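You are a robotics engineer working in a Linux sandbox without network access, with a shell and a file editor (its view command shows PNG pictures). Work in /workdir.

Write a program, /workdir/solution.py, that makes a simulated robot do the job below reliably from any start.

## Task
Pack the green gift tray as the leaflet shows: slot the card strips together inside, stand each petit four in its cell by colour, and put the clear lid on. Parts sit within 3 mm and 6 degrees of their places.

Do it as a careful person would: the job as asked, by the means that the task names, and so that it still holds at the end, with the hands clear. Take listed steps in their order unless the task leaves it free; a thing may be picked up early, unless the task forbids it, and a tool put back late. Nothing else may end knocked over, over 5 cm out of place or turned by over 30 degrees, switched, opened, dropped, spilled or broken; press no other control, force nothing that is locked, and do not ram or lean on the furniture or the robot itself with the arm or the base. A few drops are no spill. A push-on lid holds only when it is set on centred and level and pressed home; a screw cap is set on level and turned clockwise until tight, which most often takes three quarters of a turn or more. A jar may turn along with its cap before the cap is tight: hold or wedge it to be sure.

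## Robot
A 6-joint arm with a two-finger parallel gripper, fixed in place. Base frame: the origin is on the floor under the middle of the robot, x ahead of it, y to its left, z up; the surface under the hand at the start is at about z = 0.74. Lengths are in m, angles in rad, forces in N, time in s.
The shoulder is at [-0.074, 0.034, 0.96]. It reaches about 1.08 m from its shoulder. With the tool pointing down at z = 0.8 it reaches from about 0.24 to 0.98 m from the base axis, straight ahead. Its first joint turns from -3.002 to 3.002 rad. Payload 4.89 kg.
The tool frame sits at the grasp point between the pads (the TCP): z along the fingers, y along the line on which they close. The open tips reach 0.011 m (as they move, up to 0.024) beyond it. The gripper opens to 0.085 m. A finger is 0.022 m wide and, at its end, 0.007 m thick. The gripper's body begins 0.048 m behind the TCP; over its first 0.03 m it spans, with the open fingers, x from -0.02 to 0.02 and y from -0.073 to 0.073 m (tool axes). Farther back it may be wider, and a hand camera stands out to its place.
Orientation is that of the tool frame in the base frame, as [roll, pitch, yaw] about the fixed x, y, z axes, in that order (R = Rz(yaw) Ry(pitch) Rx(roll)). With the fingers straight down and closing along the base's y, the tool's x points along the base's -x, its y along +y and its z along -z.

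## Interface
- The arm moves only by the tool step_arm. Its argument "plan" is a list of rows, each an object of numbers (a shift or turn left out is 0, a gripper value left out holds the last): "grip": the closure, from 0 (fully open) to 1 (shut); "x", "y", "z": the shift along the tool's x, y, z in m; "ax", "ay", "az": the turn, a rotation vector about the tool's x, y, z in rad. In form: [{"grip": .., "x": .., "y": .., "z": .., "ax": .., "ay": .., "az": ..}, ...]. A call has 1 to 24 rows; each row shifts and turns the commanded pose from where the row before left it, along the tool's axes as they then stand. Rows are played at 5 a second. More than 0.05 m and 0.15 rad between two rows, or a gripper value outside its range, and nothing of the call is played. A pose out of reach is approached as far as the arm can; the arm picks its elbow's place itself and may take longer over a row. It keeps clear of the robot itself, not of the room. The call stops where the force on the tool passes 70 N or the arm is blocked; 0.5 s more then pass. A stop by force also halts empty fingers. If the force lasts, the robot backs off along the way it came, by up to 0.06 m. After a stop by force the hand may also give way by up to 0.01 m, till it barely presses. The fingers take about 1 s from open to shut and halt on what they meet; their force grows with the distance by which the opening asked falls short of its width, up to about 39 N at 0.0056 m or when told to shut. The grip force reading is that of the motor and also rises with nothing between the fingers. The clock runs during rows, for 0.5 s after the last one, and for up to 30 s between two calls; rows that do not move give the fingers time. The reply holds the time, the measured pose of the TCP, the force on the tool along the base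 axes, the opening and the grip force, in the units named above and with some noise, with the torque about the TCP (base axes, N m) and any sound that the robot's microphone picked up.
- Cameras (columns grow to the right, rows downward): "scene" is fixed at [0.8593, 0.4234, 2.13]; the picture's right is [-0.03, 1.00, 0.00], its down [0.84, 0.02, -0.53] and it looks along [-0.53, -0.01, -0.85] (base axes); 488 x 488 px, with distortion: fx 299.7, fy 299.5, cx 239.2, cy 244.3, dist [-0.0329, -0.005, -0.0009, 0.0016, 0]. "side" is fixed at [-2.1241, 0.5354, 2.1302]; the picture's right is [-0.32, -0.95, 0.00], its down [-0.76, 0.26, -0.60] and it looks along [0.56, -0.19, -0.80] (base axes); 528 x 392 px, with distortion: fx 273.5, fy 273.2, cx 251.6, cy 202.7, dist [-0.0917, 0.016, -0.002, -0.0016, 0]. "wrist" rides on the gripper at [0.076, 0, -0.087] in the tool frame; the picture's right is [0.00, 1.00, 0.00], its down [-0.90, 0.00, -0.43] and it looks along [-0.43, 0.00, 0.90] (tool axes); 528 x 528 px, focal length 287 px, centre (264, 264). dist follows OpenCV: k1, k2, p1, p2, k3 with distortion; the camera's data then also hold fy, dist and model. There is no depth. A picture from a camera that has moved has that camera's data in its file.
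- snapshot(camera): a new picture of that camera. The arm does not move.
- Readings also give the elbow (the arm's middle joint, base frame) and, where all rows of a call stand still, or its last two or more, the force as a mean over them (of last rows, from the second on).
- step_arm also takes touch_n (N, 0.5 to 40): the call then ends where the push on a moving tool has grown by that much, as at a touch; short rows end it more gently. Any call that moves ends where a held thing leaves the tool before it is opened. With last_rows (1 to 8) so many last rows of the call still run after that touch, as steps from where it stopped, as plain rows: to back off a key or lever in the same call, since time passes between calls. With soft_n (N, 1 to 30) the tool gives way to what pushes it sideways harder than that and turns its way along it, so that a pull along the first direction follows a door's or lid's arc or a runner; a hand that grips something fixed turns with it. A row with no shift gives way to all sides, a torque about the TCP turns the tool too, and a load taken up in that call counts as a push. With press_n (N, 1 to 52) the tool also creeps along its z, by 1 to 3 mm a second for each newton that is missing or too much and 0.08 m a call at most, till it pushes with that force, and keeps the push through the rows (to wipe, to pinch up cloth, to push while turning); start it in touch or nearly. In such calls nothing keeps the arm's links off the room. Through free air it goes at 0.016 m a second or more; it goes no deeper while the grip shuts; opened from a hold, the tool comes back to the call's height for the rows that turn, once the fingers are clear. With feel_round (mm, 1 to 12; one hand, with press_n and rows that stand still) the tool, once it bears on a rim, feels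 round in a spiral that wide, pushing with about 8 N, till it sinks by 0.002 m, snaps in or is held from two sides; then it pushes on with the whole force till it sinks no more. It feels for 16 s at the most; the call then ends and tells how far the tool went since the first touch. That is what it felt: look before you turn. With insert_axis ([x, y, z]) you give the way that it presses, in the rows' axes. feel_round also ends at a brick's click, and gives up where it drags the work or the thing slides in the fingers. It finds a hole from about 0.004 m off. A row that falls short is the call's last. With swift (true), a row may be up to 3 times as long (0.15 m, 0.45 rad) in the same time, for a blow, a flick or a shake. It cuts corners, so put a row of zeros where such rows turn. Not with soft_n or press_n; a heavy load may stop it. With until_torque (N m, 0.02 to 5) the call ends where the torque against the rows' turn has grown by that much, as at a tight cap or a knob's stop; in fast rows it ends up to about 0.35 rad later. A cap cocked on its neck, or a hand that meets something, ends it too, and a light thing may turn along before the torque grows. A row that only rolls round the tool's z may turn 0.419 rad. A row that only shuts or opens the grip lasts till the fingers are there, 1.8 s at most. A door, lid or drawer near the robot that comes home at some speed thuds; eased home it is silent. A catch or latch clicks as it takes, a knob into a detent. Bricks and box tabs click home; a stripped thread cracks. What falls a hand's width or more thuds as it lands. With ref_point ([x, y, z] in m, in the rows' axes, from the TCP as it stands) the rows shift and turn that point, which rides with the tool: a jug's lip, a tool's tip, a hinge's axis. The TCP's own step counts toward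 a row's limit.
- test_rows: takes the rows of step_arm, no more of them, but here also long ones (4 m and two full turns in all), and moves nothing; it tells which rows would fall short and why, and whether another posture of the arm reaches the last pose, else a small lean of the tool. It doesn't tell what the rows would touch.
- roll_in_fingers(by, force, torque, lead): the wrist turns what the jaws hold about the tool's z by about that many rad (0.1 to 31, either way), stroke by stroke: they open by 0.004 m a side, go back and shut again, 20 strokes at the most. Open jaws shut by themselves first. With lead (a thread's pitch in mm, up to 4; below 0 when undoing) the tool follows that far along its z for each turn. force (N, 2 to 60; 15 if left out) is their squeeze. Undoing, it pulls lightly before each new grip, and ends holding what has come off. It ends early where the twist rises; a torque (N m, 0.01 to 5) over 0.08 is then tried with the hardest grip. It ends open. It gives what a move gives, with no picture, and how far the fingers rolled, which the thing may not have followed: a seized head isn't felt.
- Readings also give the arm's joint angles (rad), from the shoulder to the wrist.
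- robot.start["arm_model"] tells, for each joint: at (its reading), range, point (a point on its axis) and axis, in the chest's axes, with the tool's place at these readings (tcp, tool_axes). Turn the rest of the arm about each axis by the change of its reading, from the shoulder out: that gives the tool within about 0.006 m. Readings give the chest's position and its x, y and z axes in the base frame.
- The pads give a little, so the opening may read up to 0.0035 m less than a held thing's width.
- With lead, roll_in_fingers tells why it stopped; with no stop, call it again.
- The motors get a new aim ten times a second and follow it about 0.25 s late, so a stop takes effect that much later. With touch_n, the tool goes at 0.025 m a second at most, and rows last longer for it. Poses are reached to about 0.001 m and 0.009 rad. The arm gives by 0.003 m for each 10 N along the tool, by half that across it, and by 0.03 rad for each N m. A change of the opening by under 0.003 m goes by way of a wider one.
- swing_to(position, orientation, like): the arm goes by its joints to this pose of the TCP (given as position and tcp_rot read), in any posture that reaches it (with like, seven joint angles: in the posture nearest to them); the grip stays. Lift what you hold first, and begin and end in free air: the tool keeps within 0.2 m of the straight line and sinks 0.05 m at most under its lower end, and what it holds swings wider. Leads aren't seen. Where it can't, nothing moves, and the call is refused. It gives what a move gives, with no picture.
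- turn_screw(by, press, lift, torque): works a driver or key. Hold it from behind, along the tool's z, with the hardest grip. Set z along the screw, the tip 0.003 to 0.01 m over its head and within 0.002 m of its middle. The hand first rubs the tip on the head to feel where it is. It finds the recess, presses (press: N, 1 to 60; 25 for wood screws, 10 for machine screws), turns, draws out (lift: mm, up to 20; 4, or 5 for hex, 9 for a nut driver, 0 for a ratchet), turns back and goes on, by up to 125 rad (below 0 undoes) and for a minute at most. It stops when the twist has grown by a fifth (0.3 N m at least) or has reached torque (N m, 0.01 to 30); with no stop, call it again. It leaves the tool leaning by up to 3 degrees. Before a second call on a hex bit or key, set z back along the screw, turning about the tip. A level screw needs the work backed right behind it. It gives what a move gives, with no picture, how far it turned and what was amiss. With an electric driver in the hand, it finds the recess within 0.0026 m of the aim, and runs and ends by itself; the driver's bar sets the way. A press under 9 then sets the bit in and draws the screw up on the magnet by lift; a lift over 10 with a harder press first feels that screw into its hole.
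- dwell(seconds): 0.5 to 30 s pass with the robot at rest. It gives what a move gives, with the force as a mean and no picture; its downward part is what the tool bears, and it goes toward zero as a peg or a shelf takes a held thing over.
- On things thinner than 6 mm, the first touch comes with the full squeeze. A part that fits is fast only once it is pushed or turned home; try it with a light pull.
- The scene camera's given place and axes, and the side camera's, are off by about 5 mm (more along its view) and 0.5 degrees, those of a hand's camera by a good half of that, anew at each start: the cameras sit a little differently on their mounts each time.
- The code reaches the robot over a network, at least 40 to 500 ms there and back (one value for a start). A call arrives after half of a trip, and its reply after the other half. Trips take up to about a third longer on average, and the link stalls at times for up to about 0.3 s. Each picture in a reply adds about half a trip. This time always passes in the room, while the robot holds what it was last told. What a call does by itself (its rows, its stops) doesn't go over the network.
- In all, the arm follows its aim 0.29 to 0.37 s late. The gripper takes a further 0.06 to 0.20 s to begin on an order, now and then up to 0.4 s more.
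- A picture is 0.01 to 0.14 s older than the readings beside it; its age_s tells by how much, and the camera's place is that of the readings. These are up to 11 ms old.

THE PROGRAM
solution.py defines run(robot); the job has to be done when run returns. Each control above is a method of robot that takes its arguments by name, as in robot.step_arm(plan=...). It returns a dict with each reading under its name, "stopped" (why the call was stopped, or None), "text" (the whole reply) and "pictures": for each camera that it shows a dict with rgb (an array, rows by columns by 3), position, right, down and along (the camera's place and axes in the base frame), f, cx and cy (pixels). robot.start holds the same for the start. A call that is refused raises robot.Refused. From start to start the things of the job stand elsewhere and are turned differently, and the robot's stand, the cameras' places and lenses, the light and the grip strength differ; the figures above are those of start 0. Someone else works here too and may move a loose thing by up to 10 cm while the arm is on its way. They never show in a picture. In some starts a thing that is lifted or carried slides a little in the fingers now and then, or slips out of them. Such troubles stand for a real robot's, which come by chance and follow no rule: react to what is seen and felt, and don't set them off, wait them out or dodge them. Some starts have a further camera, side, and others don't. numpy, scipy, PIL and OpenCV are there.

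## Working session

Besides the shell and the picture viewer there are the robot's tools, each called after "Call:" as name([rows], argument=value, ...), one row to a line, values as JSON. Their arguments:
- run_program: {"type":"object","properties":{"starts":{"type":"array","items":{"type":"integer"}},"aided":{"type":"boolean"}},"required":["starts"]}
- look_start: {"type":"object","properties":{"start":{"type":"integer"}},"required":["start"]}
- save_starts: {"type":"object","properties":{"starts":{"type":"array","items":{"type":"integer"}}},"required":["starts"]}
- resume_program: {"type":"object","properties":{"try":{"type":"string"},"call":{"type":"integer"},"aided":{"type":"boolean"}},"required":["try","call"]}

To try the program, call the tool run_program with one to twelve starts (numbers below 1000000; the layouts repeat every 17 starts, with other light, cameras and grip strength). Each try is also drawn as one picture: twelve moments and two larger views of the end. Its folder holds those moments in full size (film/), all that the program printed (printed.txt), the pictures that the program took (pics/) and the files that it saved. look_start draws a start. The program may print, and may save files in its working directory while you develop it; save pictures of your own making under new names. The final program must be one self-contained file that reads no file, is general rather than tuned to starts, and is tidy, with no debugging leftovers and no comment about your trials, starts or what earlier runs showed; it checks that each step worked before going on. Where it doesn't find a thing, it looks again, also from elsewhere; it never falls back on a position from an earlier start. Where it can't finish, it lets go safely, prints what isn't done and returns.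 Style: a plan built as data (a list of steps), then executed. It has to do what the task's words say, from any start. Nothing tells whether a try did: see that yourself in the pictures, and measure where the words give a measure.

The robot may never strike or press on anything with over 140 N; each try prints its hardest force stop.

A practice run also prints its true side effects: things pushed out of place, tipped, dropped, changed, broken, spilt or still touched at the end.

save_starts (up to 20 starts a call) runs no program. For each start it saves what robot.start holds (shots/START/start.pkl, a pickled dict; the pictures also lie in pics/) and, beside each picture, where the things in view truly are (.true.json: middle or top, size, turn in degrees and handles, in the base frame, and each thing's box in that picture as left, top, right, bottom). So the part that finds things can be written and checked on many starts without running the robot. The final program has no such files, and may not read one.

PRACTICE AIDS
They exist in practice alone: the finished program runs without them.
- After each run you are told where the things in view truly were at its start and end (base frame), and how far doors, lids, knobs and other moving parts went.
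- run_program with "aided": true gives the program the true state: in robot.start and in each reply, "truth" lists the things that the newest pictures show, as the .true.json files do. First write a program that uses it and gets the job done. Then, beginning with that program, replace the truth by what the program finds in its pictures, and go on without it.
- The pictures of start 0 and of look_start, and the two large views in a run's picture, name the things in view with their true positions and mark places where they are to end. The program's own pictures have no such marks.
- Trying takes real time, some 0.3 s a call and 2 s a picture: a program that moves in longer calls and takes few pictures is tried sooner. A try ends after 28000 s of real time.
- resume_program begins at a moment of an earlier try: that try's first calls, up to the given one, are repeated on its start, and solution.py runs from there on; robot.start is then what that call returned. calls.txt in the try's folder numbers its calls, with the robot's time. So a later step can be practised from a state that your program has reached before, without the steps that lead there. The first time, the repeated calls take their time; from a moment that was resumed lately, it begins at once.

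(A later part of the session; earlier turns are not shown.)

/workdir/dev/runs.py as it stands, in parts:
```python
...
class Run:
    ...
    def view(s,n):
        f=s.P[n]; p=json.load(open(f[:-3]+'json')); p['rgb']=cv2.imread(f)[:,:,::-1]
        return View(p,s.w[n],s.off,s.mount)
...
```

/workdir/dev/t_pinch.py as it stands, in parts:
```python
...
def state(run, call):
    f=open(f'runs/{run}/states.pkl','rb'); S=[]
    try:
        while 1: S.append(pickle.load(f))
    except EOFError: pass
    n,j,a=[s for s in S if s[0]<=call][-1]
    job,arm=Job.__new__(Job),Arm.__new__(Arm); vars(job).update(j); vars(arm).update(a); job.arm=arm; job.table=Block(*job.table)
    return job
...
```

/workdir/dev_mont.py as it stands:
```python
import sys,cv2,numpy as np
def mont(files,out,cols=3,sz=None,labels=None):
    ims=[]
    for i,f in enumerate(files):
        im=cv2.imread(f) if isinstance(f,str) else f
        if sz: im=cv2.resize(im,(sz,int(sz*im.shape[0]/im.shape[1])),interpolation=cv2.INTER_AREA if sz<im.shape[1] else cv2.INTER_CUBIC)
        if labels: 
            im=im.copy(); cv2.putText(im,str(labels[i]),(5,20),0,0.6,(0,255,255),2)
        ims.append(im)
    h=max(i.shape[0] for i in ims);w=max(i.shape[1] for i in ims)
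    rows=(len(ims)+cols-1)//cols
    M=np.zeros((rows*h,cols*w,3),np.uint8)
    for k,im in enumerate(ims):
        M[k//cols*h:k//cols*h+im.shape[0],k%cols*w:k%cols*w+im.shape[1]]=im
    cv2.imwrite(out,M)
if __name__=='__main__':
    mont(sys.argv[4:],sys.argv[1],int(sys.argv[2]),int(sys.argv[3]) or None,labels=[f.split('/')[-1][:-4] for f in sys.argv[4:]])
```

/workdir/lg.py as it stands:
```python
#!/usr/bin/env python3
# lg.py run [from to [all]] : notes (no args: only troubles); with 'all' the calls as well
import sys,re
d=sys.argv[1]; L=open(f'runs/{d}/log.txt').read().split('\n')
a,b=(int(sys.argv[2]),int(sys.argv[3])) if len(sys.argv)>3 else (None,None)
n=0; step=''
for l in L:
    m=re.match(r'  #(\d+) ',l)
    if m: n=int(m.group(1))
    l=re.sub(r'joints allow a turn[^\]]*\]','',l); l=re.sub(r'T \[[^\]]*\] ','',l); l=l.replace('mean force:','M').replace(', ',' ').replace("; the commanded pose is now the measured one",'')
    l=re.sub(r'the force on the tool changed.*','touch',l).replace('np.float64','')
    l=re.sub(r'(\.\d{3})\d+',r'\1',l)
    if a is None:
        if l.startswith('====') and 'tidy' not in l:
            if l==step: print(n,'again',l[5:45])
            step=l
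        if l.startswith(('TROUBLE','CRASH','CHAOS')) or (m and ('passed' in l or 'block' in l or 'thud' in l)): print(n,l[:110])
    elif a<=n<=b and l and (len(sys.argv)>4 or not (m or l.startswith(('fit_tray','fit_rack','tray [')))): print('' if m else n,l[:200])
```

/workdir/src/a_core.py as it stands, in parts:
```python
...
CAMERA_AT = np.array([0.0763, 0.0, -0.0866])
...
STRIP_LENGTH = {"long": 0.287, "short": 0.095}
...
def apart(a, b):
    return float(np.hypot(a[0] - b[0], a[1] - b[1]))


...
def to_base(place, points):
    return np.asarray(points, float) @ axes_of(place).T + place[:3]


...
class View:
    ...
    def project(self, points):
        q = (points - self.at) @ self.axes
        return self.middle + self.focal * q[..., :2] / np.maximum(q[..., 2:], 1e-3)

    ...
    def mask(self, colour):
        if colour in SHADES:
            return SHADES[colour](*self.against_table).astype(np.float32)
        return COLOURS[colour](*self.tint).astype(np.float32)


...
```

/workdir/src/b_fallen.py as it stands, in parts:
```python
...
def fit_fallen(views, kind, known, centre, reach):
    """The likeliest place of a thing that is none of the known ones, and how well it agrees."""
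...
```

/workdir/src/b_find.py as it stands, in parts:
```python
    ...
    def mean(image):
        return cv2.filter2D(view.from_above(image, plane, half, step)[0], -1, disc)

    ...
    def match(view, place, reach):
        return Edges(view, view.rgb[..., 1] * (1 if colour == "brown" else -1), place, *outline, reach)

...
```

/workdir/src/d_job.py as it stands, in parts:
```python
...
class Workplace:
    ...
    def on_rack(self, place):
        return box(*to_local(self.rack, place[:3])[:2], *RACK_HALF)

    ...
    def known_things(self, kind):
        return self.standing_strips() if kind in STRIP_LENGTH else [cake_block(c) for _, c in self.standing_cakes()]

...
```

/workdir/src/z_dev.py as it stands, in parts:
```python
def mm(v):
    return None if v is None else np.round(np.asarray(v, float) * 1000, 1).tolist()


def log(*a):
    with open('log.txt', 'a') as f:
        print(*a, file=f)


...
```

```bash
cd /workdir && sed -n 400,700p src/d_job.py
```

```text
            pinch = best_grip(face_grips(kind, strip, 1 if upright else -1, bearing), blocks)
            across = best_grip(edge_grips(kind, face_up(strip)), blocks)
            if pinch and (upright or not across):
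                turn = nearest_turn(0, relative(strip, pinch.pose)[3])
                self.take(kind, within(strip, 0, 0, STRIP_HEIGHT / 2, turn), pinch)
                if upright:
                    return self.regrip_strip()
                self.lay_strip_aside()
                strip = self.lost[1]
            elif across:
                self.take(kind, face_up(strip), across)
                strip = self.tip_strip_up()
            else:
                raise Trouble("there is no room to grip the fallen strip")
        raise Trouble("the fallen strip does not stand up")

    def tip_strip_up(self):
        """Let the strip, held flat, tip over the rack's side so that it leans there with one end free."""
        kind = self.held[0]
        along = STRIP_LENGTH[kind] / 2 - RACK_HALF[0] - (0.033 if kind == "short" else 0.045)
        strip = within(self.rack, along, -RACK_HALF[1] - 0.0035, RACK_HEIGHT + STRIP_THICKNESS / 2)
        self.set_down(self.holding_at(strip))
        self.let_go(0.012)
        return strip

    # ------------------------------------------------------------ the petits fours

    def is_filled(self, cell):
        found = self.cells.get(cell)
        return bool(found) and found[0] == CELLS[cell] and np.hypot(*found[1]) < 0.002

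    def fill_cell(self, cell):
        colour, middle = CELLS[cell], within(self.tray, *cell, FLOOR + CAKE_HEIGHT)
        if cell not in self.cells:
            self.take_cake(colour, self.choose_cake(colour))
            self.lower_cake(cell)
        elif self.cells[cell] and self.cells[cell][0] == colour:
            self.take_cake(colour, within(middle, *self.cells[cell][1]))
            self.lower_cake(cell)
        else:
            del self.cells[cell]
            self.right_cake(CAKE_COLOURS, middle)
        self.inspect()

    def spare_cakes(self, colour):
        """The upright petits fours of a colour that are not in a cell of that colour, those in the tray first."""
        cakes = [cake for other, cake in self.standing_cakes() if other == colour != CELLS.get(self.cell_of(cake))]
        return sorted(cakes, key=lambda cake: (self.cell_of(cake) is None, self.arm.polar(cake)[0]))

    def choose_cake(self, colour):
        if not self.spare_cakes(colour):
            self.survey()
        if not self.spare_cakes(colour):
            self.right_cake([colour], self.tray)
        return self.spare_cakes(colour)[0]

    def take_cake(self, colour, cake):
        arm, cell = self.arm, self.cell_of(cake)
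        arm.grip(0.046)
        bearing = arm.polar(cake)[1]
        views = [self.look_from(place_at(cake, 0.9, bearing, ahead=0.02))]
        if cell is None:
            self.note_cakes(views[0], cake, 0.16)
            cake = min((c for other, c in self.loose if other == colour), key=lambda c: apart(c, cake), default=None)
            if cake is None or apart(cake, views[0].pose) > 0.12:
                raise Trouble("the petit four is not where it was")
        views.append(self.look_from(place_at(cake, 0.83, bearing, ahead=-0.01)))
        seen = fit_ring(views, colour, place_at(cake, cake[2]), 0.005)
        log('ring', colour, None if seen is None else mm(seen[:3]), fit_ring.last)  #DBG
        if seen is None:
            self.loose = [other for other in self.loose if other[1] is not cake]
            self.lost = colour, cake
            raise Trouble("the petit four is not clearly seen")
        if cell is not None:
            seen[2] = TABLE + FLOOR + CAKE_HEIGHT
        grip = self.cake_grip(raised(seen, -CAKE_HEIGHT / 2))
        self.take(colour, place_at(seen, seen[2], grip.pose[3]), grip)
        self.loose = [other for other in self.loose if apart(other[1], seen) > 0.02]
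        self.cells.pop(cell, None)

    def cake_grip(self, middle):
        arm = self.arm
        if self.cell_of(middle) and middle[2] < TABLE + FLOOR + CAKE_WIDTH / 2 + 0.003:
            return cell_grip(self.tray, middle)
        grips = [grip._replace(pose=arm.leaning_out(grip.pose, tip_reach(grip.width)))
                 for grip in cake_grips(middle[:3], axes_of(middle)[:, 2], arm.polar(middle)[1])]
        grip = best_grip(grips, self.blocks(but=middle))
        if grip is None:
            raise Trouble("there is no room to grip the petit four")
        return grip

    def lower_cake(self, cell):
        """Bring the held petit four down into a cell as far as the fingers can go, and let it go."""
        arm, colour = self.arm, self.held[0]

        def goal(x=cell[0]):
            return self.holding_at(within(self.tray, x, cell[1], FLOOR + CAKE_HEIGHT, QUARTER))

        view = self.look_at_tray(lambda: raised(goal(np.clip(cell[0], -0.07, 0.07)), 0.08), 0.03)
        self.check_hold()
        expected = self.held_place(view.pose)
        found = [cake for other, cake in find_cakes(view, expected, (0.028, 0.028)) if other == colour]
        seen = fit_ring([view], colour, found[0] if found else expected, 0.003, 0.15)
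        log('in hand', len(found), None if seen is None else mm(relative(expected, seen)), fit_ring.last)  #DBG
        if seen is not None:
            if abs(relative(expected, seen)[4]) < 0.1:
                seen = fit_ring([view], colour, within(expected, *to_local(expected, seen[:3])), 0.002)
            log('  level', None if seen is None else mm(relative(expected, seen)), fit_ring.last)  #DBG
            if seen is not None:
                self.held = colour, relative(seen, view.pose)
        pose = goal()
        tips = to_base(pose, hand_points(CAKE_WIDTH))[:, 2].min()
        pose = raised(pose, max(TABLE + GRID_TOP + 0.001 - tips, 0))
        arm.move(raised(goal(), STRIP_HEIGHT + 0.006), 0.02, [raised(goal(), 0.06)])
        left = arm.feel([pose], 2, 0.003)
        log('lower', mm(left), 'drop', mm(pose[2] - goal()[2]))  #DBG
        if left > 0.005:
            raise Trouble("the petit four met something on the way down")
        self.let_go(0.008)

    def retrieve_cake(self, colour, near):
        """Find a petit four that has gone astray, and have it stand upright."""
        self.inspect()
        self.note_cakes(self.look_down(near, 0.98), near, 0.25, forget=0.1)
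        if sum(other == colour for other, _ in self.standing_cakes()) < list(CELLS.values()).count(colour):
            self.right_cake([colour], near)
            self.inspect()

    def right_cake(self, colours, near):
        """Take a fallen petit four to the empty rack and turn it there till it stands upright."""
        self.look_at_rack()
        for _ in range(6):
            colour, middle = self.find_fallen(colours, near)
            axis, colours = axes_of(middle)[:, 2], [colour]
            ahead = self.rack[3] + QUARTER
            on_bench = self.on_rack(middle) and abs(to_local(self.rack, middle[:3])[1]) < 0.05
            if on_bench and axis[2] > 0.9:
                self.loose.append((colour, place_at(middle, TABLE + RACK_HEIGHT + CAKE_HEIGHT)))
                return
            if on_bench and (axis[2] < -0.9 or np.cos(heading(axis) - ahead) > 0.8):
                near = self.turn_cake(colour, middle, ahead if axis[2] < -0.9 else heading(axis))
            else:
                self.take(colour, within(middle, 0, 0, CAKE_HEIGHT / 2), self.cake_grip(middle))
                near = self.bench_cake()
        raise Trouble("the petit four does not stand up")

    def bench_cake(self):
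        """Put the held petit four on the empty rack, its top toward the tray's side if it lies."""
        arm, colour = self.arm, self.held[0]
        spots = [within(self.rack, *spot, RACK_HEIGHT + CAKE_HEIGHT / 2) for spot in BENCH_SPOTS]
        spot = max(spots, key=lambda s: min([0.06] + [apart(s, cake) for _, cake in self.loose]))
        axis = axes_of(self.held_place(arm.aim))[:, 2]
        yaw = self.rack[3] + (0 if abs(axis[2]) > 0.95 else nearest_turn(QUARTER + arm.aim[3] - heading(axis), 0, 2 * np.pi))
        pose = place_at((0, 0), 0, yaw, arm.aim[4])
        pose[:3] = spot[:3] - within(self.held_place(pose), 0, 0, -CAKE_HEIGHT / 2)[:3]
        self.set_down(pose)
        self.let_go()
        if axis[2] > 0.95:
            self.loose.append((colour, raised(spot, CAKE_HEIGHT / 2)))
        return spot

    def turn_cake(self, colour, middle, yaw):
        """Grip a petit four with the hand leaning one way and set it down leaning the other."""
        middle = place_at(middle, TABLE + RACK_HEIGHT + CAKE_WIDTH / 2)
        start, end = (within(place_at(middle, middle[2], yaw, pitch), 0, 0, tip_reach(CAKE_WIDTH) - 0.005)
                      for pitch in (0.96, -0.44))
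        self.take(colour, within(start, 0, 0, -0.004), Grip(start, 0.046, CAKE_WIDTH))
        self.arm.move(raised(end, 0.02), 0.01)
        self.set_down(end)
        self.let_go()
        return middle

    # ------------------------------------------------------------ the lid

    def is_closed(self):
        return self.closed

    def take_lid(self, near, tilt_spread=FIXED):
        arm = self.arm
        arm.grip(0.04)
        rough = find_lid([self.look_down(near, 1.0)], near, 0.3)
        if rough is None:
            self.survey()
            rough = self.lid
        views = [self.look_from(place_at(rough, height, rough[3], ahead=ahead)) for height, ahead in ((0.96, 0.06), (0.88, -0.01))]
        askew = tilt_spread > FIXED
        lid = fit_lid(views, rough, 0.02 if askew else FIXED, 0.2, tilt_spread)
        log('lid', mm(rough), mm(lid))  #DBG
        if lid is None:
            raise Trouble("the lid is not clearly seen")
        if not askew:
            self.lid = lid
        self.take("lid", lid, Grip(within(lid, 0, 0, tip_reach(KNOT_WIDTH) + 0.0026), 0.038, KNOT_WIDTH))
        arm.rise(0.88)

    def seat(self):
        return place_at(self.tray, TABLE + FLOOR + LID_HEIGHT, self.tray[3])

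    def close_lid(self):
        self.take_lid(self.lid)
        if self.lower_lid() > 0.005:
            raise Trouble("the lid does not go on")
        self.arm.feel([raised(self.arm.aim, -0.008)], 18, 0.001)
        self.let_go(0.016)
        self.lost = "lid", self.seat()
        views = [self.look_from(place_at(self.tray, height, self.tray[3], ahead=ahead))
                 for height, ahead in ((0.88, -0.02), (0.96, 0.06))]
        lid, tray = fit_lid(views, self.seat(), 0.005, 0.2, 0.05), fit_tray(views[0], self.tray)
        self.tray = self.tray if tray is None else tray
        log('lid end', None if lid is None else mm(relative(self.seat(), lid)))  #DBG
        if lid is None or (np.abs(relative(self.seat(), lid)) > [0.003, 0.003, 0.002, 0.03, 1, 0.04]).any():
            raise Trouble("the lid does not sit right")
        self.lost, self.closed = None, True

    def lower_lid(self):
        """Lower the held lid onto the tray, one long rim first; tells how far short of its seat it stopped."""
        view = self.look_at_tray(lambda: within(self.holding_at(self.seat()), -0.03, 0, 0.075), 0.03)
        self.check_hold()
        seen = fit_lid([view], self.held_place(view.pose), 0.002, FIXED)
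        log('lid in hand', None if seen is None else mm(relative(self.held_place(view.pose), seen)))  #DBG
        if seen is None:
            return np.inf
        self.held = "lid", relative(seen, view.pose)
        side = LID_HALF[1]
        rims = [within(self.seat(), 0, side + ahead, height - LID_HEIGHT, 0, 0, -dip / (2 * side))
                for ahead, height, dip in LID_PATH]
        poses = [self.holding_at(within(rim, 0, -side, LID_HEIGHT)) for rim in rims]
        self.arm.move(poses[0], 0.02)
        short_of = self.arm.feel(poses[1:], 6) + LID_PATH[-1][1]
        log('lid short_of', mm(short_of))  #DBG
        return short_of

    def put_lid_back(self):
        self.arm.rise(0.88)
        self.arm.travel(raised(self.holding_at(self.lid), 0.075), 0.03)
        self.set_down(self.holding_at(self.lid))
        self.let_go(0.016)
        self.inspect()

    def retrieve_lid(self, near):
        self.lost = "lid", near
        self.take_lid(near, tilt_spread=0.2)
        self.lost = None
        self.put_lid_back()


# ---------------------------------------------------------------- the plan

Step = namedtuple("Step", "what is_done do arguments")
MOST_TRIES = 10


def make_plan():
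    """The steps in the leaflet's order."""
    plan = [Step("find the parts and check the camera", Job.is_calibrated, Job.calibrate, ())]
    plan += [Step(f"slot in the {kind} strip at {1000 * x:.0f} mm", Job.is_slotted, Job.slot_strip, (kind, x))
             for kind, x in STRIPS]
    plan += [Step(f"stand a {colour} petit four at ({1000 * cell[0]:.0f}, {1000 * cell[1]:.0f}) mm",
                  Job.is_filled, Job.fill_cell, (cell,))
             for colour in CAKE_COLOURS for cell in CELLS if CELLS[cell] == colour]
    return plan + [Step("put the lid on", Job.is_closed, Job.close_lid, ())]


def run(robot):
    """Keep doing the plan's first open step, tidying up after any trouble, till none is open."""
    robot = Recorder(robot)  #DBG
    job, plan = Job(robot), make_plan()  #FINAL
    job, plan = new_job(robot), make_plan()  #DBG
    globals().get('PRELUDE', id)(job)  #DBG
    tries = dict.fromkeys(plan, 0)
    troubled = False
    while True:
        open_steps = [step for step in plan if not step.is_done(job, *step.arguments)]
        if not open_steps or tries[open_steps[0]] >= MOST_TRIES:
            break
        if globals().get('STOP', lambda j: 0)(job): break  #DBG
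        step = open_steps[0]
        keep(job)  #DBG
        try:
            if troubled:
                log('==== tidy')  #DBG
                job.tidy()
                troubled = False
            else:
                log('====', step.what)  #DBG
                tries[step] += 1
                step.do(job, *step.arguments)
        except (Trouble, robot.Refused) as trouble:
            log('TROUBLE', trouble)  #DBG
            tries[step] += troubled
            troubled = True
        except Exception:  #DBG
            import traceback; log('CRASH', traceback.format_exc()); print(traceback.format_exc()); break  #DBG
    if open_steps:
        job.arm.grip(job.arm.opening + 0.01)
        if "STOP" not in globals() or not STOP(job):  #DBG
         print("Not done:", "; ".join(step.what for step in open_steps)[:100])  #DBG
        print("Not done:", "; ".join(step.what for step in open_steps))  #FINAL
    job.arm.rise(1.0, 0.04)
    print('tries', {s.what[:40]: n for s, n in tries.items() if n > 1})  #DBG
```

```bash
cd /workdir && cat dev/runs.py dev/t_pinch.py pv.py; cat dev/x_cfg.py dev/x_chaos.py; ls runs | tail -20; for s in 5 6 7 8 10 11; do ./lg.py 024_start$s | head -8; done
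```

```text
import sys,re,json,glob,pickle,time,numpy as np,cv2
sys.path.insert(0,'.'); sys.path.insert(0,'dev')
from pv import pics
from dev_mont import mont
np.set_printoptions(suppress=True,linewidth=200)
exec(''.join(open(f).read() for f in sorted(glob.glob('src/[a-y]_*.py'))))
def mm(v): return None if v is None else np.round(np.asarray(v,float)*1000,1).tolist()
def log(*a): pass
class Run:
    def __init__(s,name):
        s.name=name; s.P=pics(name); s.L=open(f'runs/{name}/log.txt').read().split('\n')
        d=pickle.load(open(f'runs/{name}/start.pkl','rb')); p=json.load(open(f'runs/{name}/pics/000_wrist.json'))
        s.off=np.array(p['position'])-Rotation.from_euler('xyz',d['tcp_rot']).as_matrix()@CAMERA_AT-d['position']
        s.mount=np.zeros(6); s.w={}; s.notes=[]; w=0.085; n=0
        for l in s.L:
            m=re.match(r'  #(\d+) ',l)
            if m:
                n=int(m.group(1)); k=re.search(r' w (-?[\d.]+) ',l)
                if k: w=float(k.group(1))
                s.w[n]=w
            else: s.notes.append((n,l))
            if l.startswith('mount'):
                a=re.findall(r'\[[^\]]*\]',l); s.mount=np.array(eval(a[0]))/1e3; s.tray=np.array(eval(a[1]))/1e3
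    def view(s,n):
        f=s.P[n]; p=json.load(open(f[:-3]+'json')); p['rgb']=cv2.imread(f)[:,:,::-1]
        return View(p,s.w[n],s.off,s.mount)
    def after(s,n,k=0): return [m for m in s.P if m>n][k]
exec(open('dev/runs.py').read())
def state(run, call):
    f=open(f'runs/{run}/states.pkl','rb'); S=[]
    try:
        while 1: S.append(pickle.load(f))
    except EOFError: pass
    n,j,a=[s for s in S if s[0]<=call][-1]
    job,arm=Job.__new__(Job),Arm.__new__(Arm); vars(job).update(j); vars(arm).update(a); job.arm=arm; job.table=Block(*job.table)
    return job
if __name__=='__main__':
  job=state('016_start4',116)
  strip=np.r_[0.5354,0.1672,0.7476,np.radians([-130,0,61])]
  B=job.blocks()
  print(mm(relative(job.rack,strip)))
  for g in list(face_grips('short',strip,1,0.3))[:30]:
    r=[room(g,[b]) for b in B]; print(mm(relative(job.rack,g.pose)), np.argmin(r), mm(min(r)), len(B))
#!/usr/bin/env python3
# pv.py cols size run:call run:call-call ...   (pictures by call number) -> v/a.png
import sys,glob,re,cv2,numpy as np
def pics(run):
    F=sorted(glob.glob(f'runs/{run}/pics/*_wrist.png'),key=lambda f:int(f.split('/')[-1].split('_')[0]))[1:]
    N=[int(n) for n in re.findall(r'#(\d+) pic',open(f'runs/{run}/log.txt').read())]
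    return dict(zip(N,F[len(F)-len(N):] if len(F)>=len(N) else F))
if __name__=='__main__':
  cols,size=int(sys.argv[1]),int(sys.argv[2]); ims=[]; run=None
  for a in sys.argv[3:]:
    if ':' in a: run,a=a.split(':')
    lo,hi=(list(map(int,a.split('-')))*2)[:2]
    for n,f in pics(run).items():
        if lo<=n<=hi:
            im=cv2.resize(cv2.imread(f),(size,size),interpolation=cv2.INTER_AREA if size<528 else cv2.INTER_CUBIC); cv2.putText(im,f'{run.split("start")[1]}:{n}',(4,16),0,0.55,(0,255,255),2); ims.append(im)
  while len(ims)%cols: ims.append(np.zeros_like(ims[0]))
  cv2.imwrite('v/a.png',np.vstack([np.hstack(ims[i:i+cols]) for i in range(0,len(ims),cols)]))
CHAOS = {'long': 1, 'short': 1}
def STOP(job): return len(job.slotted) >= 6 and all(job.is_slotted(*s) for s in STRIPS)


CHAOS = globals().get('CHAOS', {'long': 1, 'short': 1, 'brown': 1, 'pink': 1, 'green': 1, 'lid': 1})
SEED = globals().get('SEED', 0)


def PRELUDE(job):
    rec = job.arm.robot
    rng = np.random.default_rng(SEED + int(abs(rec.start['pictures']['wrist']['rgb'].sum()) % 1000))
    plain = Recorder.__getattr__(rec, 'step_arm')
    S = {'left': None, 'done': set()}
    def step_arm(plan, **o):
        key = (len(job.slotted), sum(job.is_filled(c) for c in CELLS))
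        moving = any(abs(r.get(k, 0)) > 1e-5 for r in plan for k in 'xyz')
        if not job.held: S['left'] = None
        elif key not in S['done']:
            S['done'].add(key)
            if rng.random() < CHAOS.get(job.held[0], 0): S['left'] = int(rng.integers(7, 31))
        if S['left'] is not None and moving:
            if S['left'] < len(plan):
                k, S['left'] = S['left'], None
                rows = [dict(r) for r in plan[:k + 3]]
                rows[k]['grip'] = float(1 - (job.arm.opening + 0.012) / FULL_OPENING)
                log('CHAOS drop', job.held[0], 'row', k, 'of', len(plan))
                r = plain(plan=rows, **o)
                if r['position'][2] < 0.83:
                    plain(plan=[{'z': -0.02}, {'z': -0.02}])
                r = plain(plan=[{'grip': 1.0}, {'z': 0.0}, {'z': 0.0}])
                r['stopped'] = 'stopped: the held thing left the tool'
                return r
            S['left'] -= len(plan)
        return plain(plan=plan, **o)
    rec.step_arm = step_arm
014_start37
015_start37
016_start1
016_start2
016_start3
016_start4
016_start9
017_start4
018_start4
019_start4
020_start4
021_start4
022_start4
023_start4
024_start10
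024_start11
024_start5
024_start6
024_start7
024_start8
32 CHAOS drop long row 12 of 22
34 TROUBLE stopped: the held thing left the tool
34 again slot in the long strip at 0 mm
92 CHAOS drop short row 5 of 20
94 TROUBLE stopped: the held thing left the tool
94 again slot in the short strip at -96 mm
123 CHAOS drop short row 1 of 21
125 TROUBLE stopped: the held thing left the tool
34 CHAOS drop long row 3 of 4
37 TROUBLE stopped: the held thing left the tool
37 again slot in the long strip at 0 mm
68 TROUBLE what has fallen is nowhere to be seen
68 again slot in the long strip at 0 mm
107 TROUBLE what has fallen is nowhere to be seen
107 again slot in the long strip at 0 mm
139 TROUBLE what has fallen is nowhere to be seen
32 CHAOS drop long row 14 of 21
34 TROUBLE stopped: the held thing left the tool
34 again slot in the long strip at 0 mm
73 TROUBLE what has fallen is nowhere to be seen
73 again slot in the long strip at 0 mm
112 TROUBLE what has fallen is nowhere to be seen
112 again slot in the long strip at 0 mm
150 TROUBLE what has fallen is nowhere to be seen
32 CHAOS drop long row 7 of 20
34 TROUBLE stopped: the held thing left the tool
34 again slot in the long strip at 0 mm
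91 CHAOS drop short row 9 of 18
93 TROUBLE stopped: the held thing left the tool
93 again slot in the short strip at -96 mm
163 CHAOS drop short row 16 of 18
165 TROUBLE stopped: the held thing left the tool
33 CHAOS drop long row 17 of 21
35 TROUBLE stopped: the held thing left the tool
35 again slot in the long strip at 0 mm
67 TROUBLE what has fallen is nowhere to be seen
67 again slot in the long strip at 0 mm
100 TROUBLE what has fallen is nowhere to be seen
100 again slot in the long strip at 0 mm
139 TROUBLE what has fallen is nowhere to be seen
32 CHAOS drop long row 17 of 21
34 TROUBLE stopped: the held thing left the tool
34 again slot in the long strip at 0 mm
94 TROUBLE what has fallen is nowhere to be seen
94 again slot in the long strip at 0 mm
148 TROUBLE what has fallen is nowhere to be seen
148 again slot in the long strip at 0 mm
201 TROUBLE what has fallen is nowhere to be seen
```

```bash
cd /workdir && ./pv.py 4 400 024_start10:40-44 024_start6:42-46 024_start5:138-160 024_start8:170-176 2>&1 | tail -3
```

```text
(no output)
```

View /workdir/v/a.png

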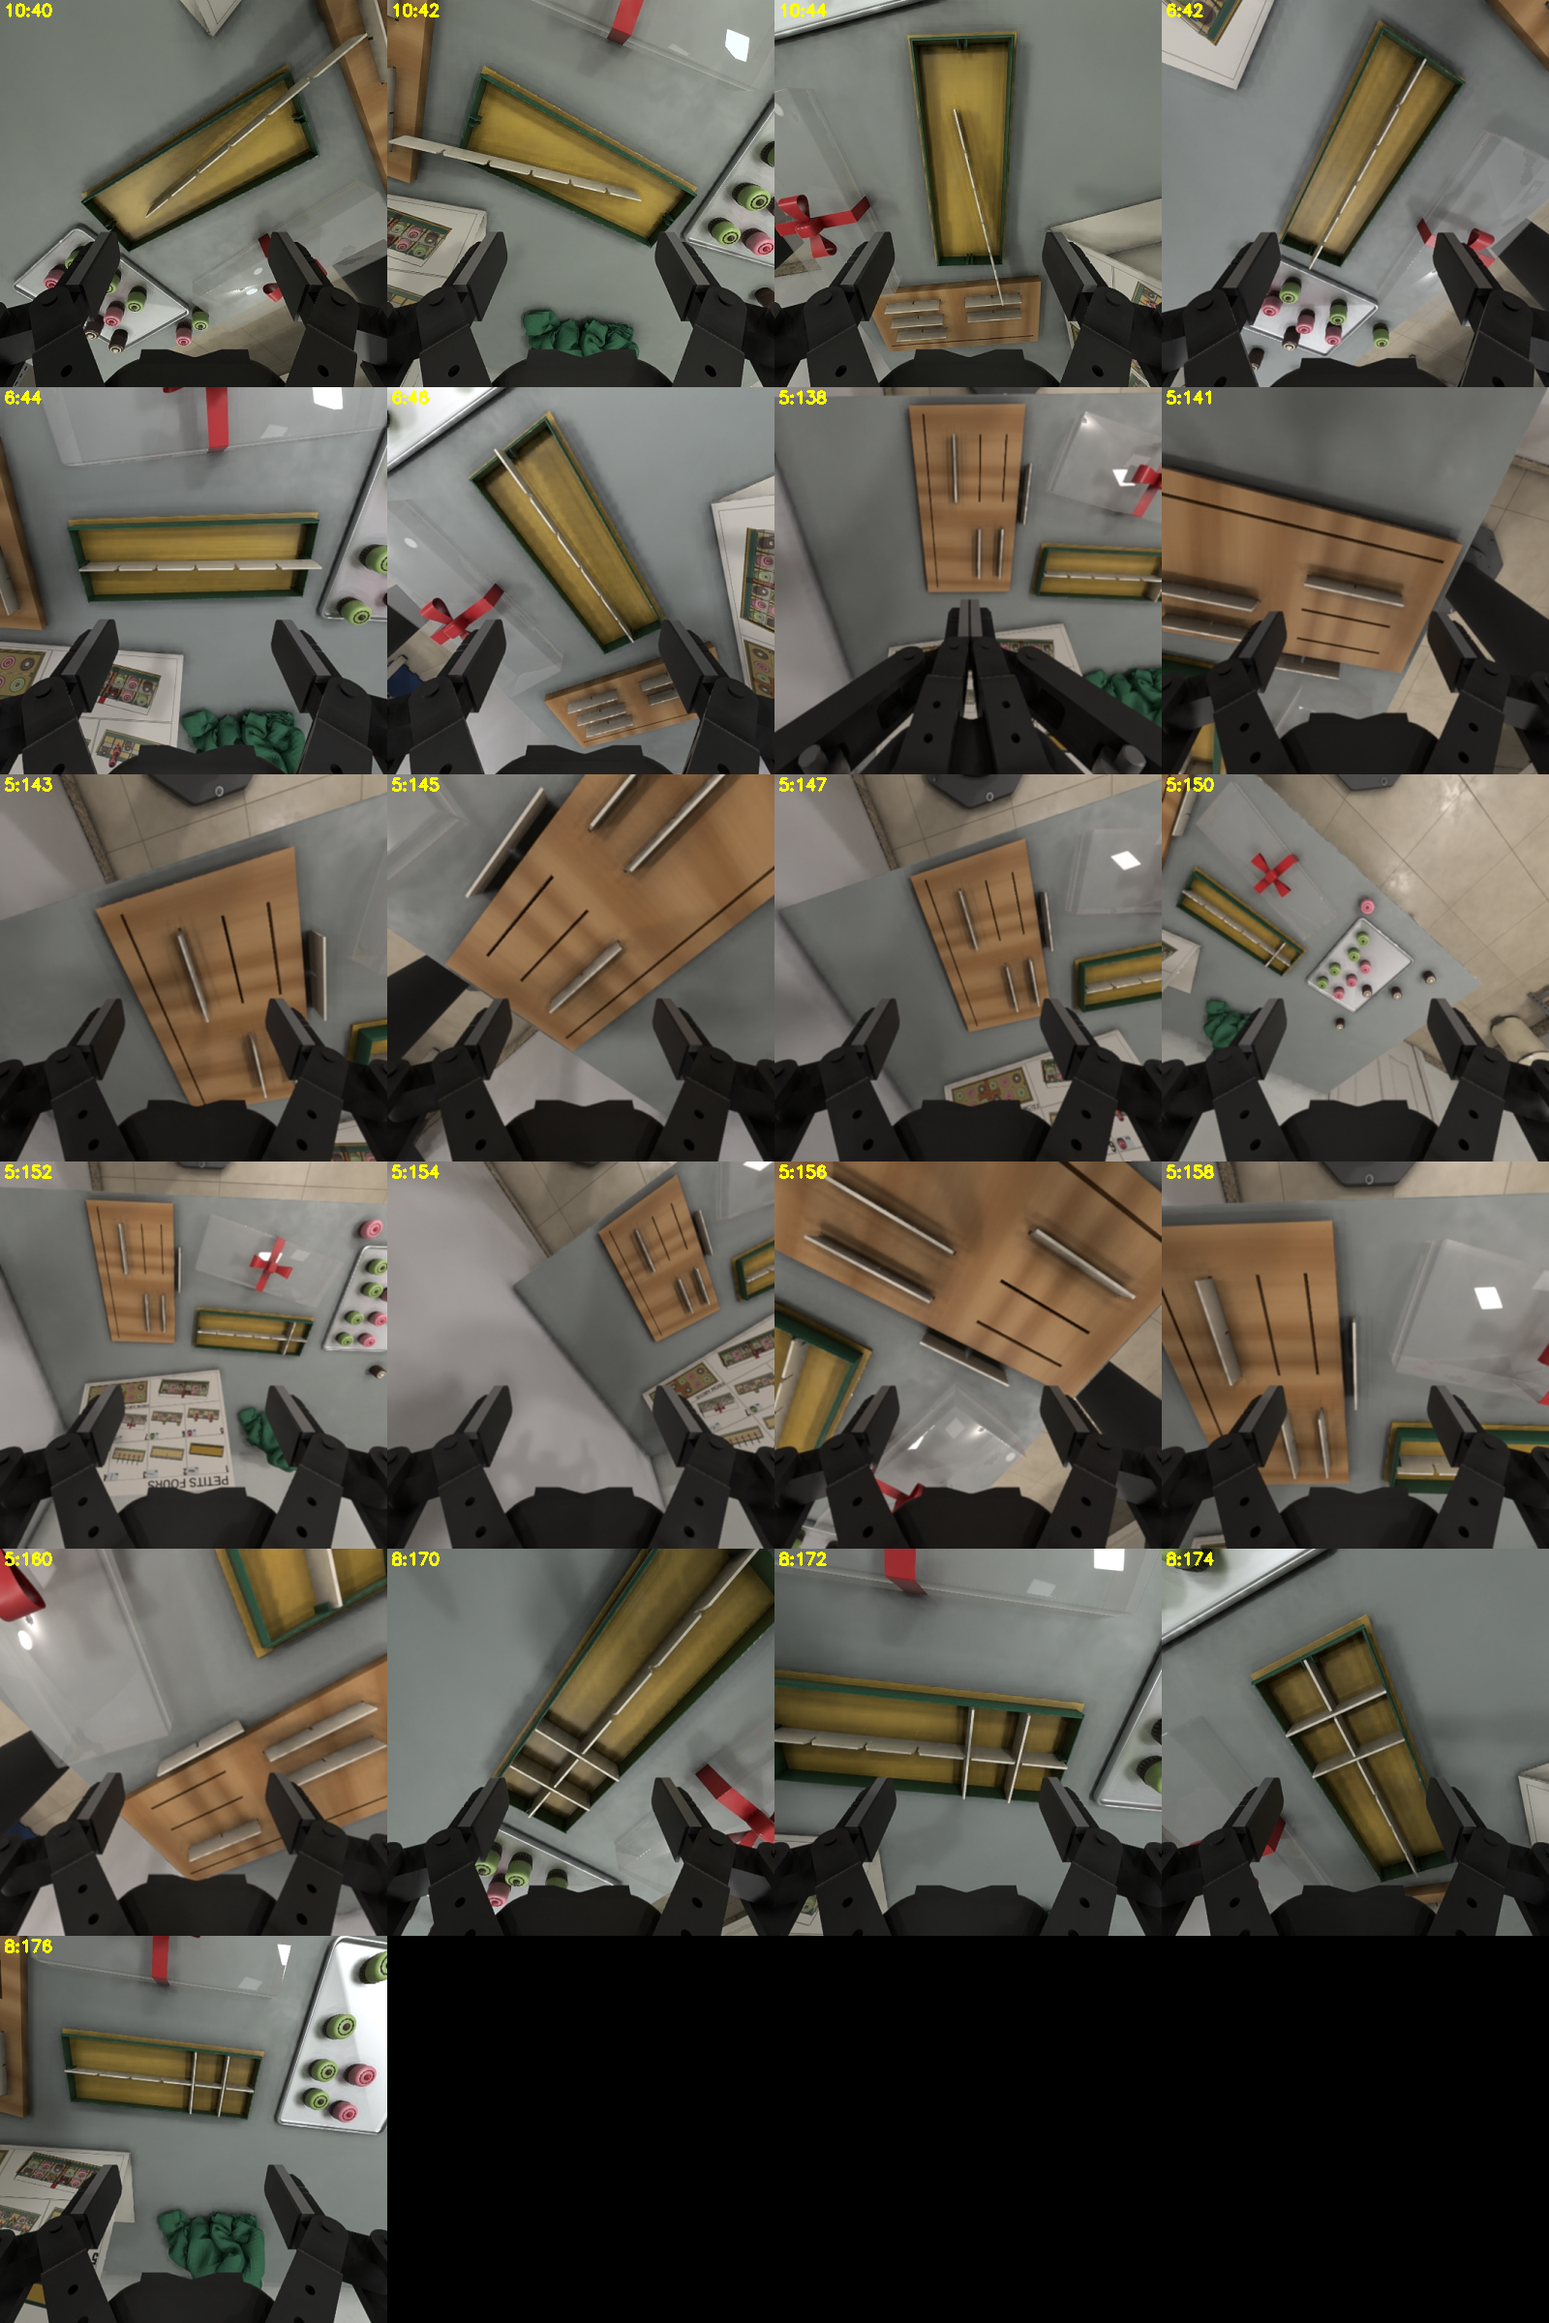

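```bash
cd /workdir && grep -l '^fit 3' runs/*/log.txt | while read f; do echo $f $(grep -c '^fit 3' $f); done; grep -n '^fit\|CHAOS\|TROUBLE' runs/024_start5/log.txt | cut -c1-150 | head -40; python3 - <<'E'
import pickle
f=open('runs/024_start5/truth.pkl','rb')
try:
    while 1:
        n,t=pickle.load(f)
        if n==158:
            for x in t:
                if 'strip' in str(x).lower(): print(x)
except EOFError: pass
E
```

```text
runs/016_start3/log.txt 9
runs/016_start4/log.txt 9
runs/017_start4/log.txt 10
runs/023_start4/log.txt 1
runs/024_start10/log.txt 29
runs/024_start11/log.txt 55
runs/024_start5/log.txt 20
runs/024_start6/log.txt 32
runs/024_start7/log.txt 34
runs/024_start8/log.txt 16
12:fit_tray 0.79 47 155
32:fit_rack 1.0
36:fit_end 12.6 0.5
44:CHAOS drop long row 12 of 22
47:TROUBLE stopped: the held thing left the tool
52:fit_rack 0.88
62:fit 3 long [531.2, 441.3, 758.5] [180.0, -3.0, 95.0] up [0.0, 1.0, -0.08] 0.21154672244302017
84:fit 3 long [535.0, 188.7, 748.6] [-135.0, 1.0, 54.0] up [-0.57, 0.57, 0.58] 0.17356466787979397
102:fit_tray 0.75 24 84
104:fit_end 7.8 -0.2
115:fit_tray 0.89 76 153
122:fit_rack 1.0
126:fit_end 17.9 0.5
134:CHAOS drop short row 5 of 20
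137:TROUBLE stopped: the held thing left the tool
142:fit_rack 0.92
146:fit_end 13.7 0.3
156:fit_tray 0.82 24 122
158:fit_end 18.9 -0.3
169:fit_tray 0.94 86 154
176:fit_rack 0.92
180:fit_end 17.4 1.5
188:CHAOS drop short row 1 of 21
191:TROUBLE stopped: the held thing left the tool
197:fit_rack 0.92
201:fit_end 12.7 0.8
209:TROUBLE stopped in row 7: the held thing left the tool; the commanded pose is now the measured one
215:fit_rack 0.92
224:fit 3 short [479.8, 229.3, 760.0] [0.0, 0.0, 0.0] up [0.0, 0.0, 1.0] 0.0
228:fit 1 short [730.8, 456.8, 775.4] [-37.0, 2.0, -146.0] up [0.32, 0.46, -0.82] 0.026595160564366564
240:fit 1 short [419.9, 339.3, 759.7] [-130.0, 10.0, 173.0] up [0.01, 0.21, -0.98] 0.11911527097863989
248:fit 3 short [424.8, 340.1, 755.3] [39.0, 12.0, 5.0] up [0.22, 0.06, 0.97] 0.0018049515476150125
252:fit 1 short [742.3, 478.4, 766.7] [137.0, 0.0, -137.0] up [-0.47, -0.5, -0.73] 0.11761512821722356
261:fit 3 short [792.8, 490.6, 779.8] [-46.0, 14.0, 32.0] up [-0.25, -0.52, 0.82] 0.002918537865739428
265:fit 1 short [783.1, 453.2, 762.8] [145.0, -1.0, -165.0] up [-0.16, -0.21, -0.96] 0.041510932237086184
266:TROUBLE what has fallen is nowhere to be seen
271:fit_rack 0.92
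280:fit 3 short [479.8, 229.3, 760.0] [0.0, 0.0, 0.0] up [0.0, 0.0, 1.0] 0.0
284:fit 1 short [653.4, 372.3, 770.6] [-133.0, -14.0, -167.0] up [-0.01, -0.33, -0.94] 0.0
296:fit 1 short [420.5, 339.7, 760.4] [48.0, -6.0, -173.0] up [-0.02, 0.15, -0.99] 0.12342202383879147
{'name': 'long card strip', 'centre': [0.395, 0.583, 0.757], 'size': [0.287, 0.002, 0.026], 'yaw': -48.0, 'tilt': 0, 'foot_top_z': [0.744, 0.77]}
{'name': 'short card strip', 'centre': [0.423, 0.34, 0.753], 'size': [0.095, 0.002, 0.026], 'yaw': 44.0, 'tilt': 0, 'foot_top_z': [0.74, 0.766]}
{'name': 'short card strip', 'centre': [0.332, 0.655, 0.757], 'size': [0.095, 0.002, 0.026], 'yaw': 42.0, 'tilt': 0, 'foot_top_z': [0.744, 0.77]}
{'name': 'short card strip', 'centre': [0.48, 0.229, 0.759], 'size': [0.095, 0.002, 0.026], 'yaw': 45.0, 'tilt': 0, 'foot_top_z': [0.746, 0.772]}
{'name': 'short card strip', 'centre': [0.522, 0.384, 0.759], 'size': [0.095, 0.002, 0.026], 'yaw': 45.0, 'tilt': 0, 'foot_top_z': [0.746, 0.772]}
{'name': 'short card strip', 'centre': [0.551, 0.356, 0.759], 'size': [0.095, 0.002, 0.026], 'yaw': 45.0, 'tilt': 0, 'foot_top_z': [0.746, 0.772]}
```

```bash
cd /workdir && cat > dev/t_strips.py <<'E'
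# offline test of fallen-strip fits on all logged 3-view and 1-view sets
import sys
__name__='x'
exec(open('dev/t_pinch.py').read())
from multiprocessing import Pool
def truths(run):
    T={}
    try:
        f=open(f'runs/{run}/truth.pkl','rb')
        while 1:
            n,t=pickle.load(f); T[n]=t
    except (EOFError,FileNotFoundError): pass
    return T
def cases(run,most=4):
    R=Run(run); out=[]; 
    for n,l in R.notes:
        m=re.match(r'fit 3 (long|short) (\[[^\]]*\])',l)
        if m:
            calls=[c for c in R.P if c<=n][-3:]
            out.append((run,m.group(1),calls,l))
    return out[:most]
def racked_from_truth(job,t):
    out=[]
    for x in t:
        if 'card strip' in x['name'] and x.get('tilt',0)==0 and abs(x['foot_top_z'][0]-0.746)<0.0015 and job.on_rack(np.r_[x['centre'],0,0,0]):
            out.append((x['name'].split()[0],np.r_[x['centre'][:2],0.772,np.radians(x['yaw']),0,0]))
    return out
def draw(view,kind,place):
    im=view.rgb[:,:,::-1].astype(np.uint8).copy(); h=STRIP_LENGTH[kind]/2
    c=view.project(to_base(place,[(-h,0,.013),(h,0,.013),(h,0,-.013),(-h,0,-.013)]))
    cv2.polylines(im,[(c*16).astype(np.int32)],True,(255,0,0),1,cv2.LINE_AA,4)
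    cv2.line(im,tuple((c[0]*16).astype(int)),tuple((c[1]*16).astype(int)),(0,0,255),1,cv2.LINE_AA,4)
    return im
def one(case):
    run,kind,calls,l=case
    R=Run(run); job=state(run,calls[0]); T=truths(run)
    views=[R.view(c) for c in calls]
    for v in views: v.table=job.table
    t=sum([T.get(c,[]) for c in calls],[])
    allt=sum([T[c] for c in T if calls[0]-8<c<=calls[-1]],[])
    if T: job.racked=racked_from_truth(job,allt)
    spot=np.mean([to_base(v.pose,[0.02,0,0]) for v in views],0); reach=0.12 if kind=='long' else 0.04
    t0=time.time()
    place,score=fit_fallen(views,kind,job.known_things(kind),np.r_[spot,0,0,0],reach)
    dt=time.time()-t0
    cand=[x for x in allt if x['name']==kind+' card strip' and not any(apart(x['centre'],b.place)<0.004 for b in job.known_things(kind))]
    tr=min(cand,key=lambda x:apart(x['centre'],place),default=None)
    txt=f"{run[1:]}:{calls[0]} {kind} score {score:.3f} old {float(l.split()[-1]):.3f} ang {np.degrees(place[3:]).round()} t{dt:.0f}"
    if tr: txt+=f" err {mm(place[:3]-tr['centre'])} yaw {tr['yaw']} tilt {tr.get('tilt')} spot-off {mm(apart(spot,tr['centre']))}"
    return txt,[draw(v,kind,place) for v in views]
if sys.argv[0].endswith('t_strips.py'):
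    C=sum([cases(r,m) for r,m in (('016_start4',3),('017_start4',3),('023_start4',1),('024_start10',4),('024_start11',4),('024_start5',5),('024_start6',4),('024_start7',4),('024_start8',6))],[])
    import multiprocessing as mp
    globals()['__name__']='__main__'; one.__module__='__main__'
    with mp.get_context('fork').Pool(4) as p: res=p.map(one,C,1)
    for i,(txt,_) in enumerate(res): print(i,txt)
    pickle.dump(res,open('v/strips.pkl','wb'))
E
nproc; time OMP_NUM_THREADS=1 python3 dev/t_strips.py
```

```text
2Traceback (most recent call last):
  File "/workdir/dev/t_strips.py", line 52, in <module>
    C=sum([cases(r,m) for r,m in (('016_start4',3),('017_start4',3),('023_start4',1),('024_start10',4),('024_start11',4),('024_start5',5),('024_start6',4),('024_start7',4),('024_start8',6))],[])
           ~~~~~^^^^^
  File "/workdir/dev/t_strips.py", line 15, in cases
    R=Run(run); out=[];
  File "<string>", line 12, in __init__
FileNotFoundError: [Errno 2] No such file or directory: 'runs/017_start4/pics/000_wrist.json'

real	0m0.593s
user	0m0.443s
sys	0m0.060s
```

```bash
cd /workdir && ls runs/017_start4/pics | head -5; head -5 runs/017_start4/log.txt | cut -c1-200; python3 - <<'E'
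import re
s=open('dev/runs.py').read()
s=s.replace("""        d=pickle.load(open(f'runs/{name}/start.pkl','rb')); p=json.load(open(f'runs/{name}/pics/000_wrist.json'))
        s.off=np.array(p['position'])-Rotation.from_euler('xyz',d['tcp_rot']).as_matrix()@CAMERA_AT-d['position']
""","""        o=[l for l in s.L if l.startswith('offset')]
        if o: s.off=np.array(eval(o[0][7:]))/1e3
        else:
            d=pickle.load(open(f'runs/{name}/start.pkl','rb')); p=json.load(open(f'runs/{name}/pics/000_wrist.json'))
            s.off=np.array(p['position'])-Rotation.from_euler('xyz',d['tcp_rot']).as_matrix()@CAMERA_AT-d['position']
""")
open('dev/runs.py','w').write(s)
E
sed -i 's/Pool(4)/Pool(2)/' dev/t_strips.py; time OMP_NUM_THREADS=1 python3 dev/t_strips.py
```

```text
135_wrist.json
135_wrist.png
139_wrist.json
139_wrist.png
142_wrist.json
  #107 t252.5 n1  [536.8, 187.6, 848.9] [3.14, 0.002, 1.379] F [0.3, 0.4, 0.6] T [0.0, -0.02, 0.01] w 0.0851 0.0 mean force: [-0.28, 0.0, -0.06]
mount [0.7, -1.4, 0.7, -0.8, 0.5, -1.7] [374.8, 581.5, 740.0, -765.2, 0.0, 0.0] 0
offset [0.0, -0.9, 0.0]
==== slot in the short strip at -48 mm
  #108 t258.0 n23  [570.2, 350.8, 1049.1] [3.138, -0.002, -2.274] F [-0.3, 0.0, -0.8] T [0.0, -0.01, 0.01] w 0.0851 0.1 mean force: [-0.18, -0.18, 0.14]
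0 16_start4:78 short score 0.000 old 0.000 ang [0. 0. 0.] t0 err [-22.3, 89.7, 5.0] yaw 49.0 tilt 90 spot-off 92.4
1 16_start4:86 short score 0.240 old 0.239 ang [-130.   -0.   91.] t3 err [0.6, 0.3, -1.0] yaw 49.0 tilt 90 spot-off 1.8
2 16_start4:102 short score 0.212 old 0.212 ang [ 50.  -0. -60.] t3 err [-0.7, 1.0, -0.4] yaw 50.0 tilt 56 spot-off 3.4
3 17_start4:112 short score 0.211 old 0.214 ang [ 50.  -1. -60.] t3 err [-0.5, 1.2, -0.5] yaw 50.0 tilt 56 spot-off 3.5
4 17_start4:128 short score 0.211 old 0.210 ang [-130.    1.   60.] t3 err [-0.7, 1.3, -0.3] yaw 50.0 tilt 56 spot-off 4.2
5 17_start4:144 short score 0.210 old 0.211 ang [-130.    1.   61.] t3 err [-0.5, 1.0, -1.0] yaw 50.0 tilt 57 spot-off 3.9
6 23_start4:112 short score 0.207 old 0.208 ang [-130.    1.   60.] t2
7 24_start10:40 long score 0.038 old 0.035 ang [-42.  -3.  -6.] t4 err [-0.4, -1.0, 5.1] yaw -43.0 tilt 5 spot-off 60.6
8 24_start10:48 long score 0.032 old 0.037 ang [-43.  -4.  -7.] t3 err [7.4, -8.1, 6.7] yaw -43.0 tilt 5 spot-off 41.8
9 24_start10:63 long score 0.038 old 0.037 ang [-43.  -5.  -7.] t4 err [-2.3, -0.1, 6.7] yaw -43.0 tilt 5 spot-off 3.0
10 24_start10:72 long score 0.038 old 0.038 ang [-42.  -3.  -6.] t4 err [0.8, -1.8, 5.4] yaw -43.0 tilt 5 spot-off 61.2
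11 24_start11:39 long score 0.034 old 0.037 ang [-29.   1. -11.] t3 err [3.0, 1.0, -4.1] yaw -31.0 tilt 5 spot-off 61.4
12 24_start11:47 long score 0.037 old 0.028 ang [-31.  -5.   8.] t4 err [40.1, -26.0, 5.0] yaw -31.0 tilt 5 spot-off 160.4
13 24_start11:54 long score 0.037 old 0.038 ang [-30.  -2. -11.] t4 err [7.8, -2.8, -2.6] yaw -31.0 tilt 5 spot-off 9.2
14 24_start11:61 long score 0.028 old 0.026 ang [-37.   6.  -6.] t4 err [26.0, -18.8, 2.4] yaw -31.0 tilt 5 spot-off 171.6
15 24_start5:39 long score 0.196 old 0.212 ang [ -0.   2. -95.] t4 err [-11.1, 0.4, -0.1] yaw 0.0 tilt 86 spot-off 61.4
16 24_start5:56 long score 0.174 old 0.174 ang [ 44.   0. -55.] t3 err [0.3, 2.0, -1.2] yaw 45.0 tilt 47 spot-off 2.3
17 24_start5:141 short score 0.000 old 0.000 ang [0. 0. 0.] t0 err [56.8, -111.2, 7.0] yaw 44.0 tilt 0 spot-off 124.9
18 24_start5:156 short score 0.008 old 0.002 ang [  30.   27. -172.] t3 err [3.4, -7.1, -12.6] yaw 44.0 tilt 0 spot-off 3.6
19 24_start5:163 short score 0.003 old 0.003 ang [132.  46.  -9.] t3 err [360.5, 156.5, 33.2] yaw 44.0 tilt 0 spot-off 347.7
20 24_start6:42 long score 0.037 old 0.037 ang [-40.   3.  -6.] t4 err [0.3, -1.6, 5.4] yaw -39.0 tilt 4 spot-off 1.9
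21 24_start6:50 long score 0.038 old 0.039 ang [-40.   4.  -6.] t4 err [0.1, -1.9, 6.5] yaw -39.0 tilt 4 spot-off 11.2
22 24_start6:64 long score 0.038 old 0.037 ang [-40.   3.  -5.] t4 err [0.4, -1.6, 6.3] yaw -39.0 tilt 4 spot-off 16.5
23 24_start6:73 long score 0.036 old 0.036 ang [-39.   3.  -5.] t4 err [-0.2, -1.1, 5.8] yaw -39.0 tilt 4 spot-off 2.2
24 24_start7:39 long score 0.032 old 0.029 ang [-21.  -4.  -8.] t4 err [-0.3, -0.0, 4.3] yaw -21.0 tilt 7 spot-off 54.5
25 24_start7:47 long score 0.038 old 0.038 ang [-21.  -5.  -8.] t3 err [-0.0, -0.0, 2.2] yaw -21.0 tilt 7 spot-off 27.6
26 24_start7:62 long score 0.034 old 0.035 ang [-21.  -4.  -8.] t3 err [-0.3, -0.0, 2.3] yaw -21.0 tilt 7 spot-off 15.6
27 24_start7:69 long score 0.035 old 0.038 ang [-21.  -4.  -9.] t3 err [-10.0, 4.2, 0.9] yaw -21.0 tilt 7 spot-off 7.8
28 24_start8:39 long score 0.216 old 0.245 ang [-169.   -0.   97.] t4 err [0.3, -0.5, -0.1] yaw 11.0 tilt 90 spot-off 53.5
29 24_start8:56 long score 0.182 old 0.180 ang [-146.   -0.   54.] t5 err [-1.0, 1.1, 0.6] yaw 34.0 tilt 48 spot-off 1.9
30 24_start8:98 short score 0.041 old 0.043 ang [-141.   24. -177.] t3 err [4.2, -1.2, -2.2] yaw 48.0 tilt 90 spot-off 66.9
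31 24_start8:106 short score 0.161 old 0.155 ang [-132.   29.   92.] t2 err [0.4, 0.2, -0.4] yaw 48.0 tilt 90 spot-off 3.1
32 24_start8:124 short score 0.209 old 0.207 ang [-146.    1.   61.] t2 err [-0.4, 1.1, -1.0] yaw 34.0 tilt 56 spot-off 5.7
33 24_start8:170 short score 0.028 old 0.036 ang [ 69.  31. 158.] t2 err [9.5, 20.1, 14.3] yaw 47.0 tilt 5 spot-off 1.6
real	0m57.056s
user	1m46.013s
sys	0m5.733s
```

```bash
cd /workdir && cat > dev/t_ev.py <<'E'
__name__='x'
exec(open('dev/t_pinch.py').read())
ims=[]
for run,c in (('024_start5',156),('024_start5',160),('024_start10',40),('024_start7',41),('024_start11',43),('024_start6',46)):
    R=Run(run); job=state(run,c); v=R.view(c); v.table=job.table
    r,b,g=v.against_table
    blue=cv2.GaussianBlur(np.log(v.rgb[...,2]+10),(0,0),0.7)
    hat=cv2.morphologyEx(blue,cv2.MORPH_TOPHAT,cv2.getStructuringElement(cv2.MORPH_ELLIPSE,(9,9)))
    im=v.rgb[:,:,::-1].astype(np.uint8)
    m=np.dstack([(hat>0.2)*255*1.0,v.mask('card')*255,(g<0.6)*90.0]).astype(np.uint8)
    ims+=[im,m]
cv2.imwrite('v/a.png',np.vstack([np.hstack(ims[i:i+4]) for i in range(0,len(ims),4)]))
E
python3 dev/t_ev.py
```

```text
(no output)
```

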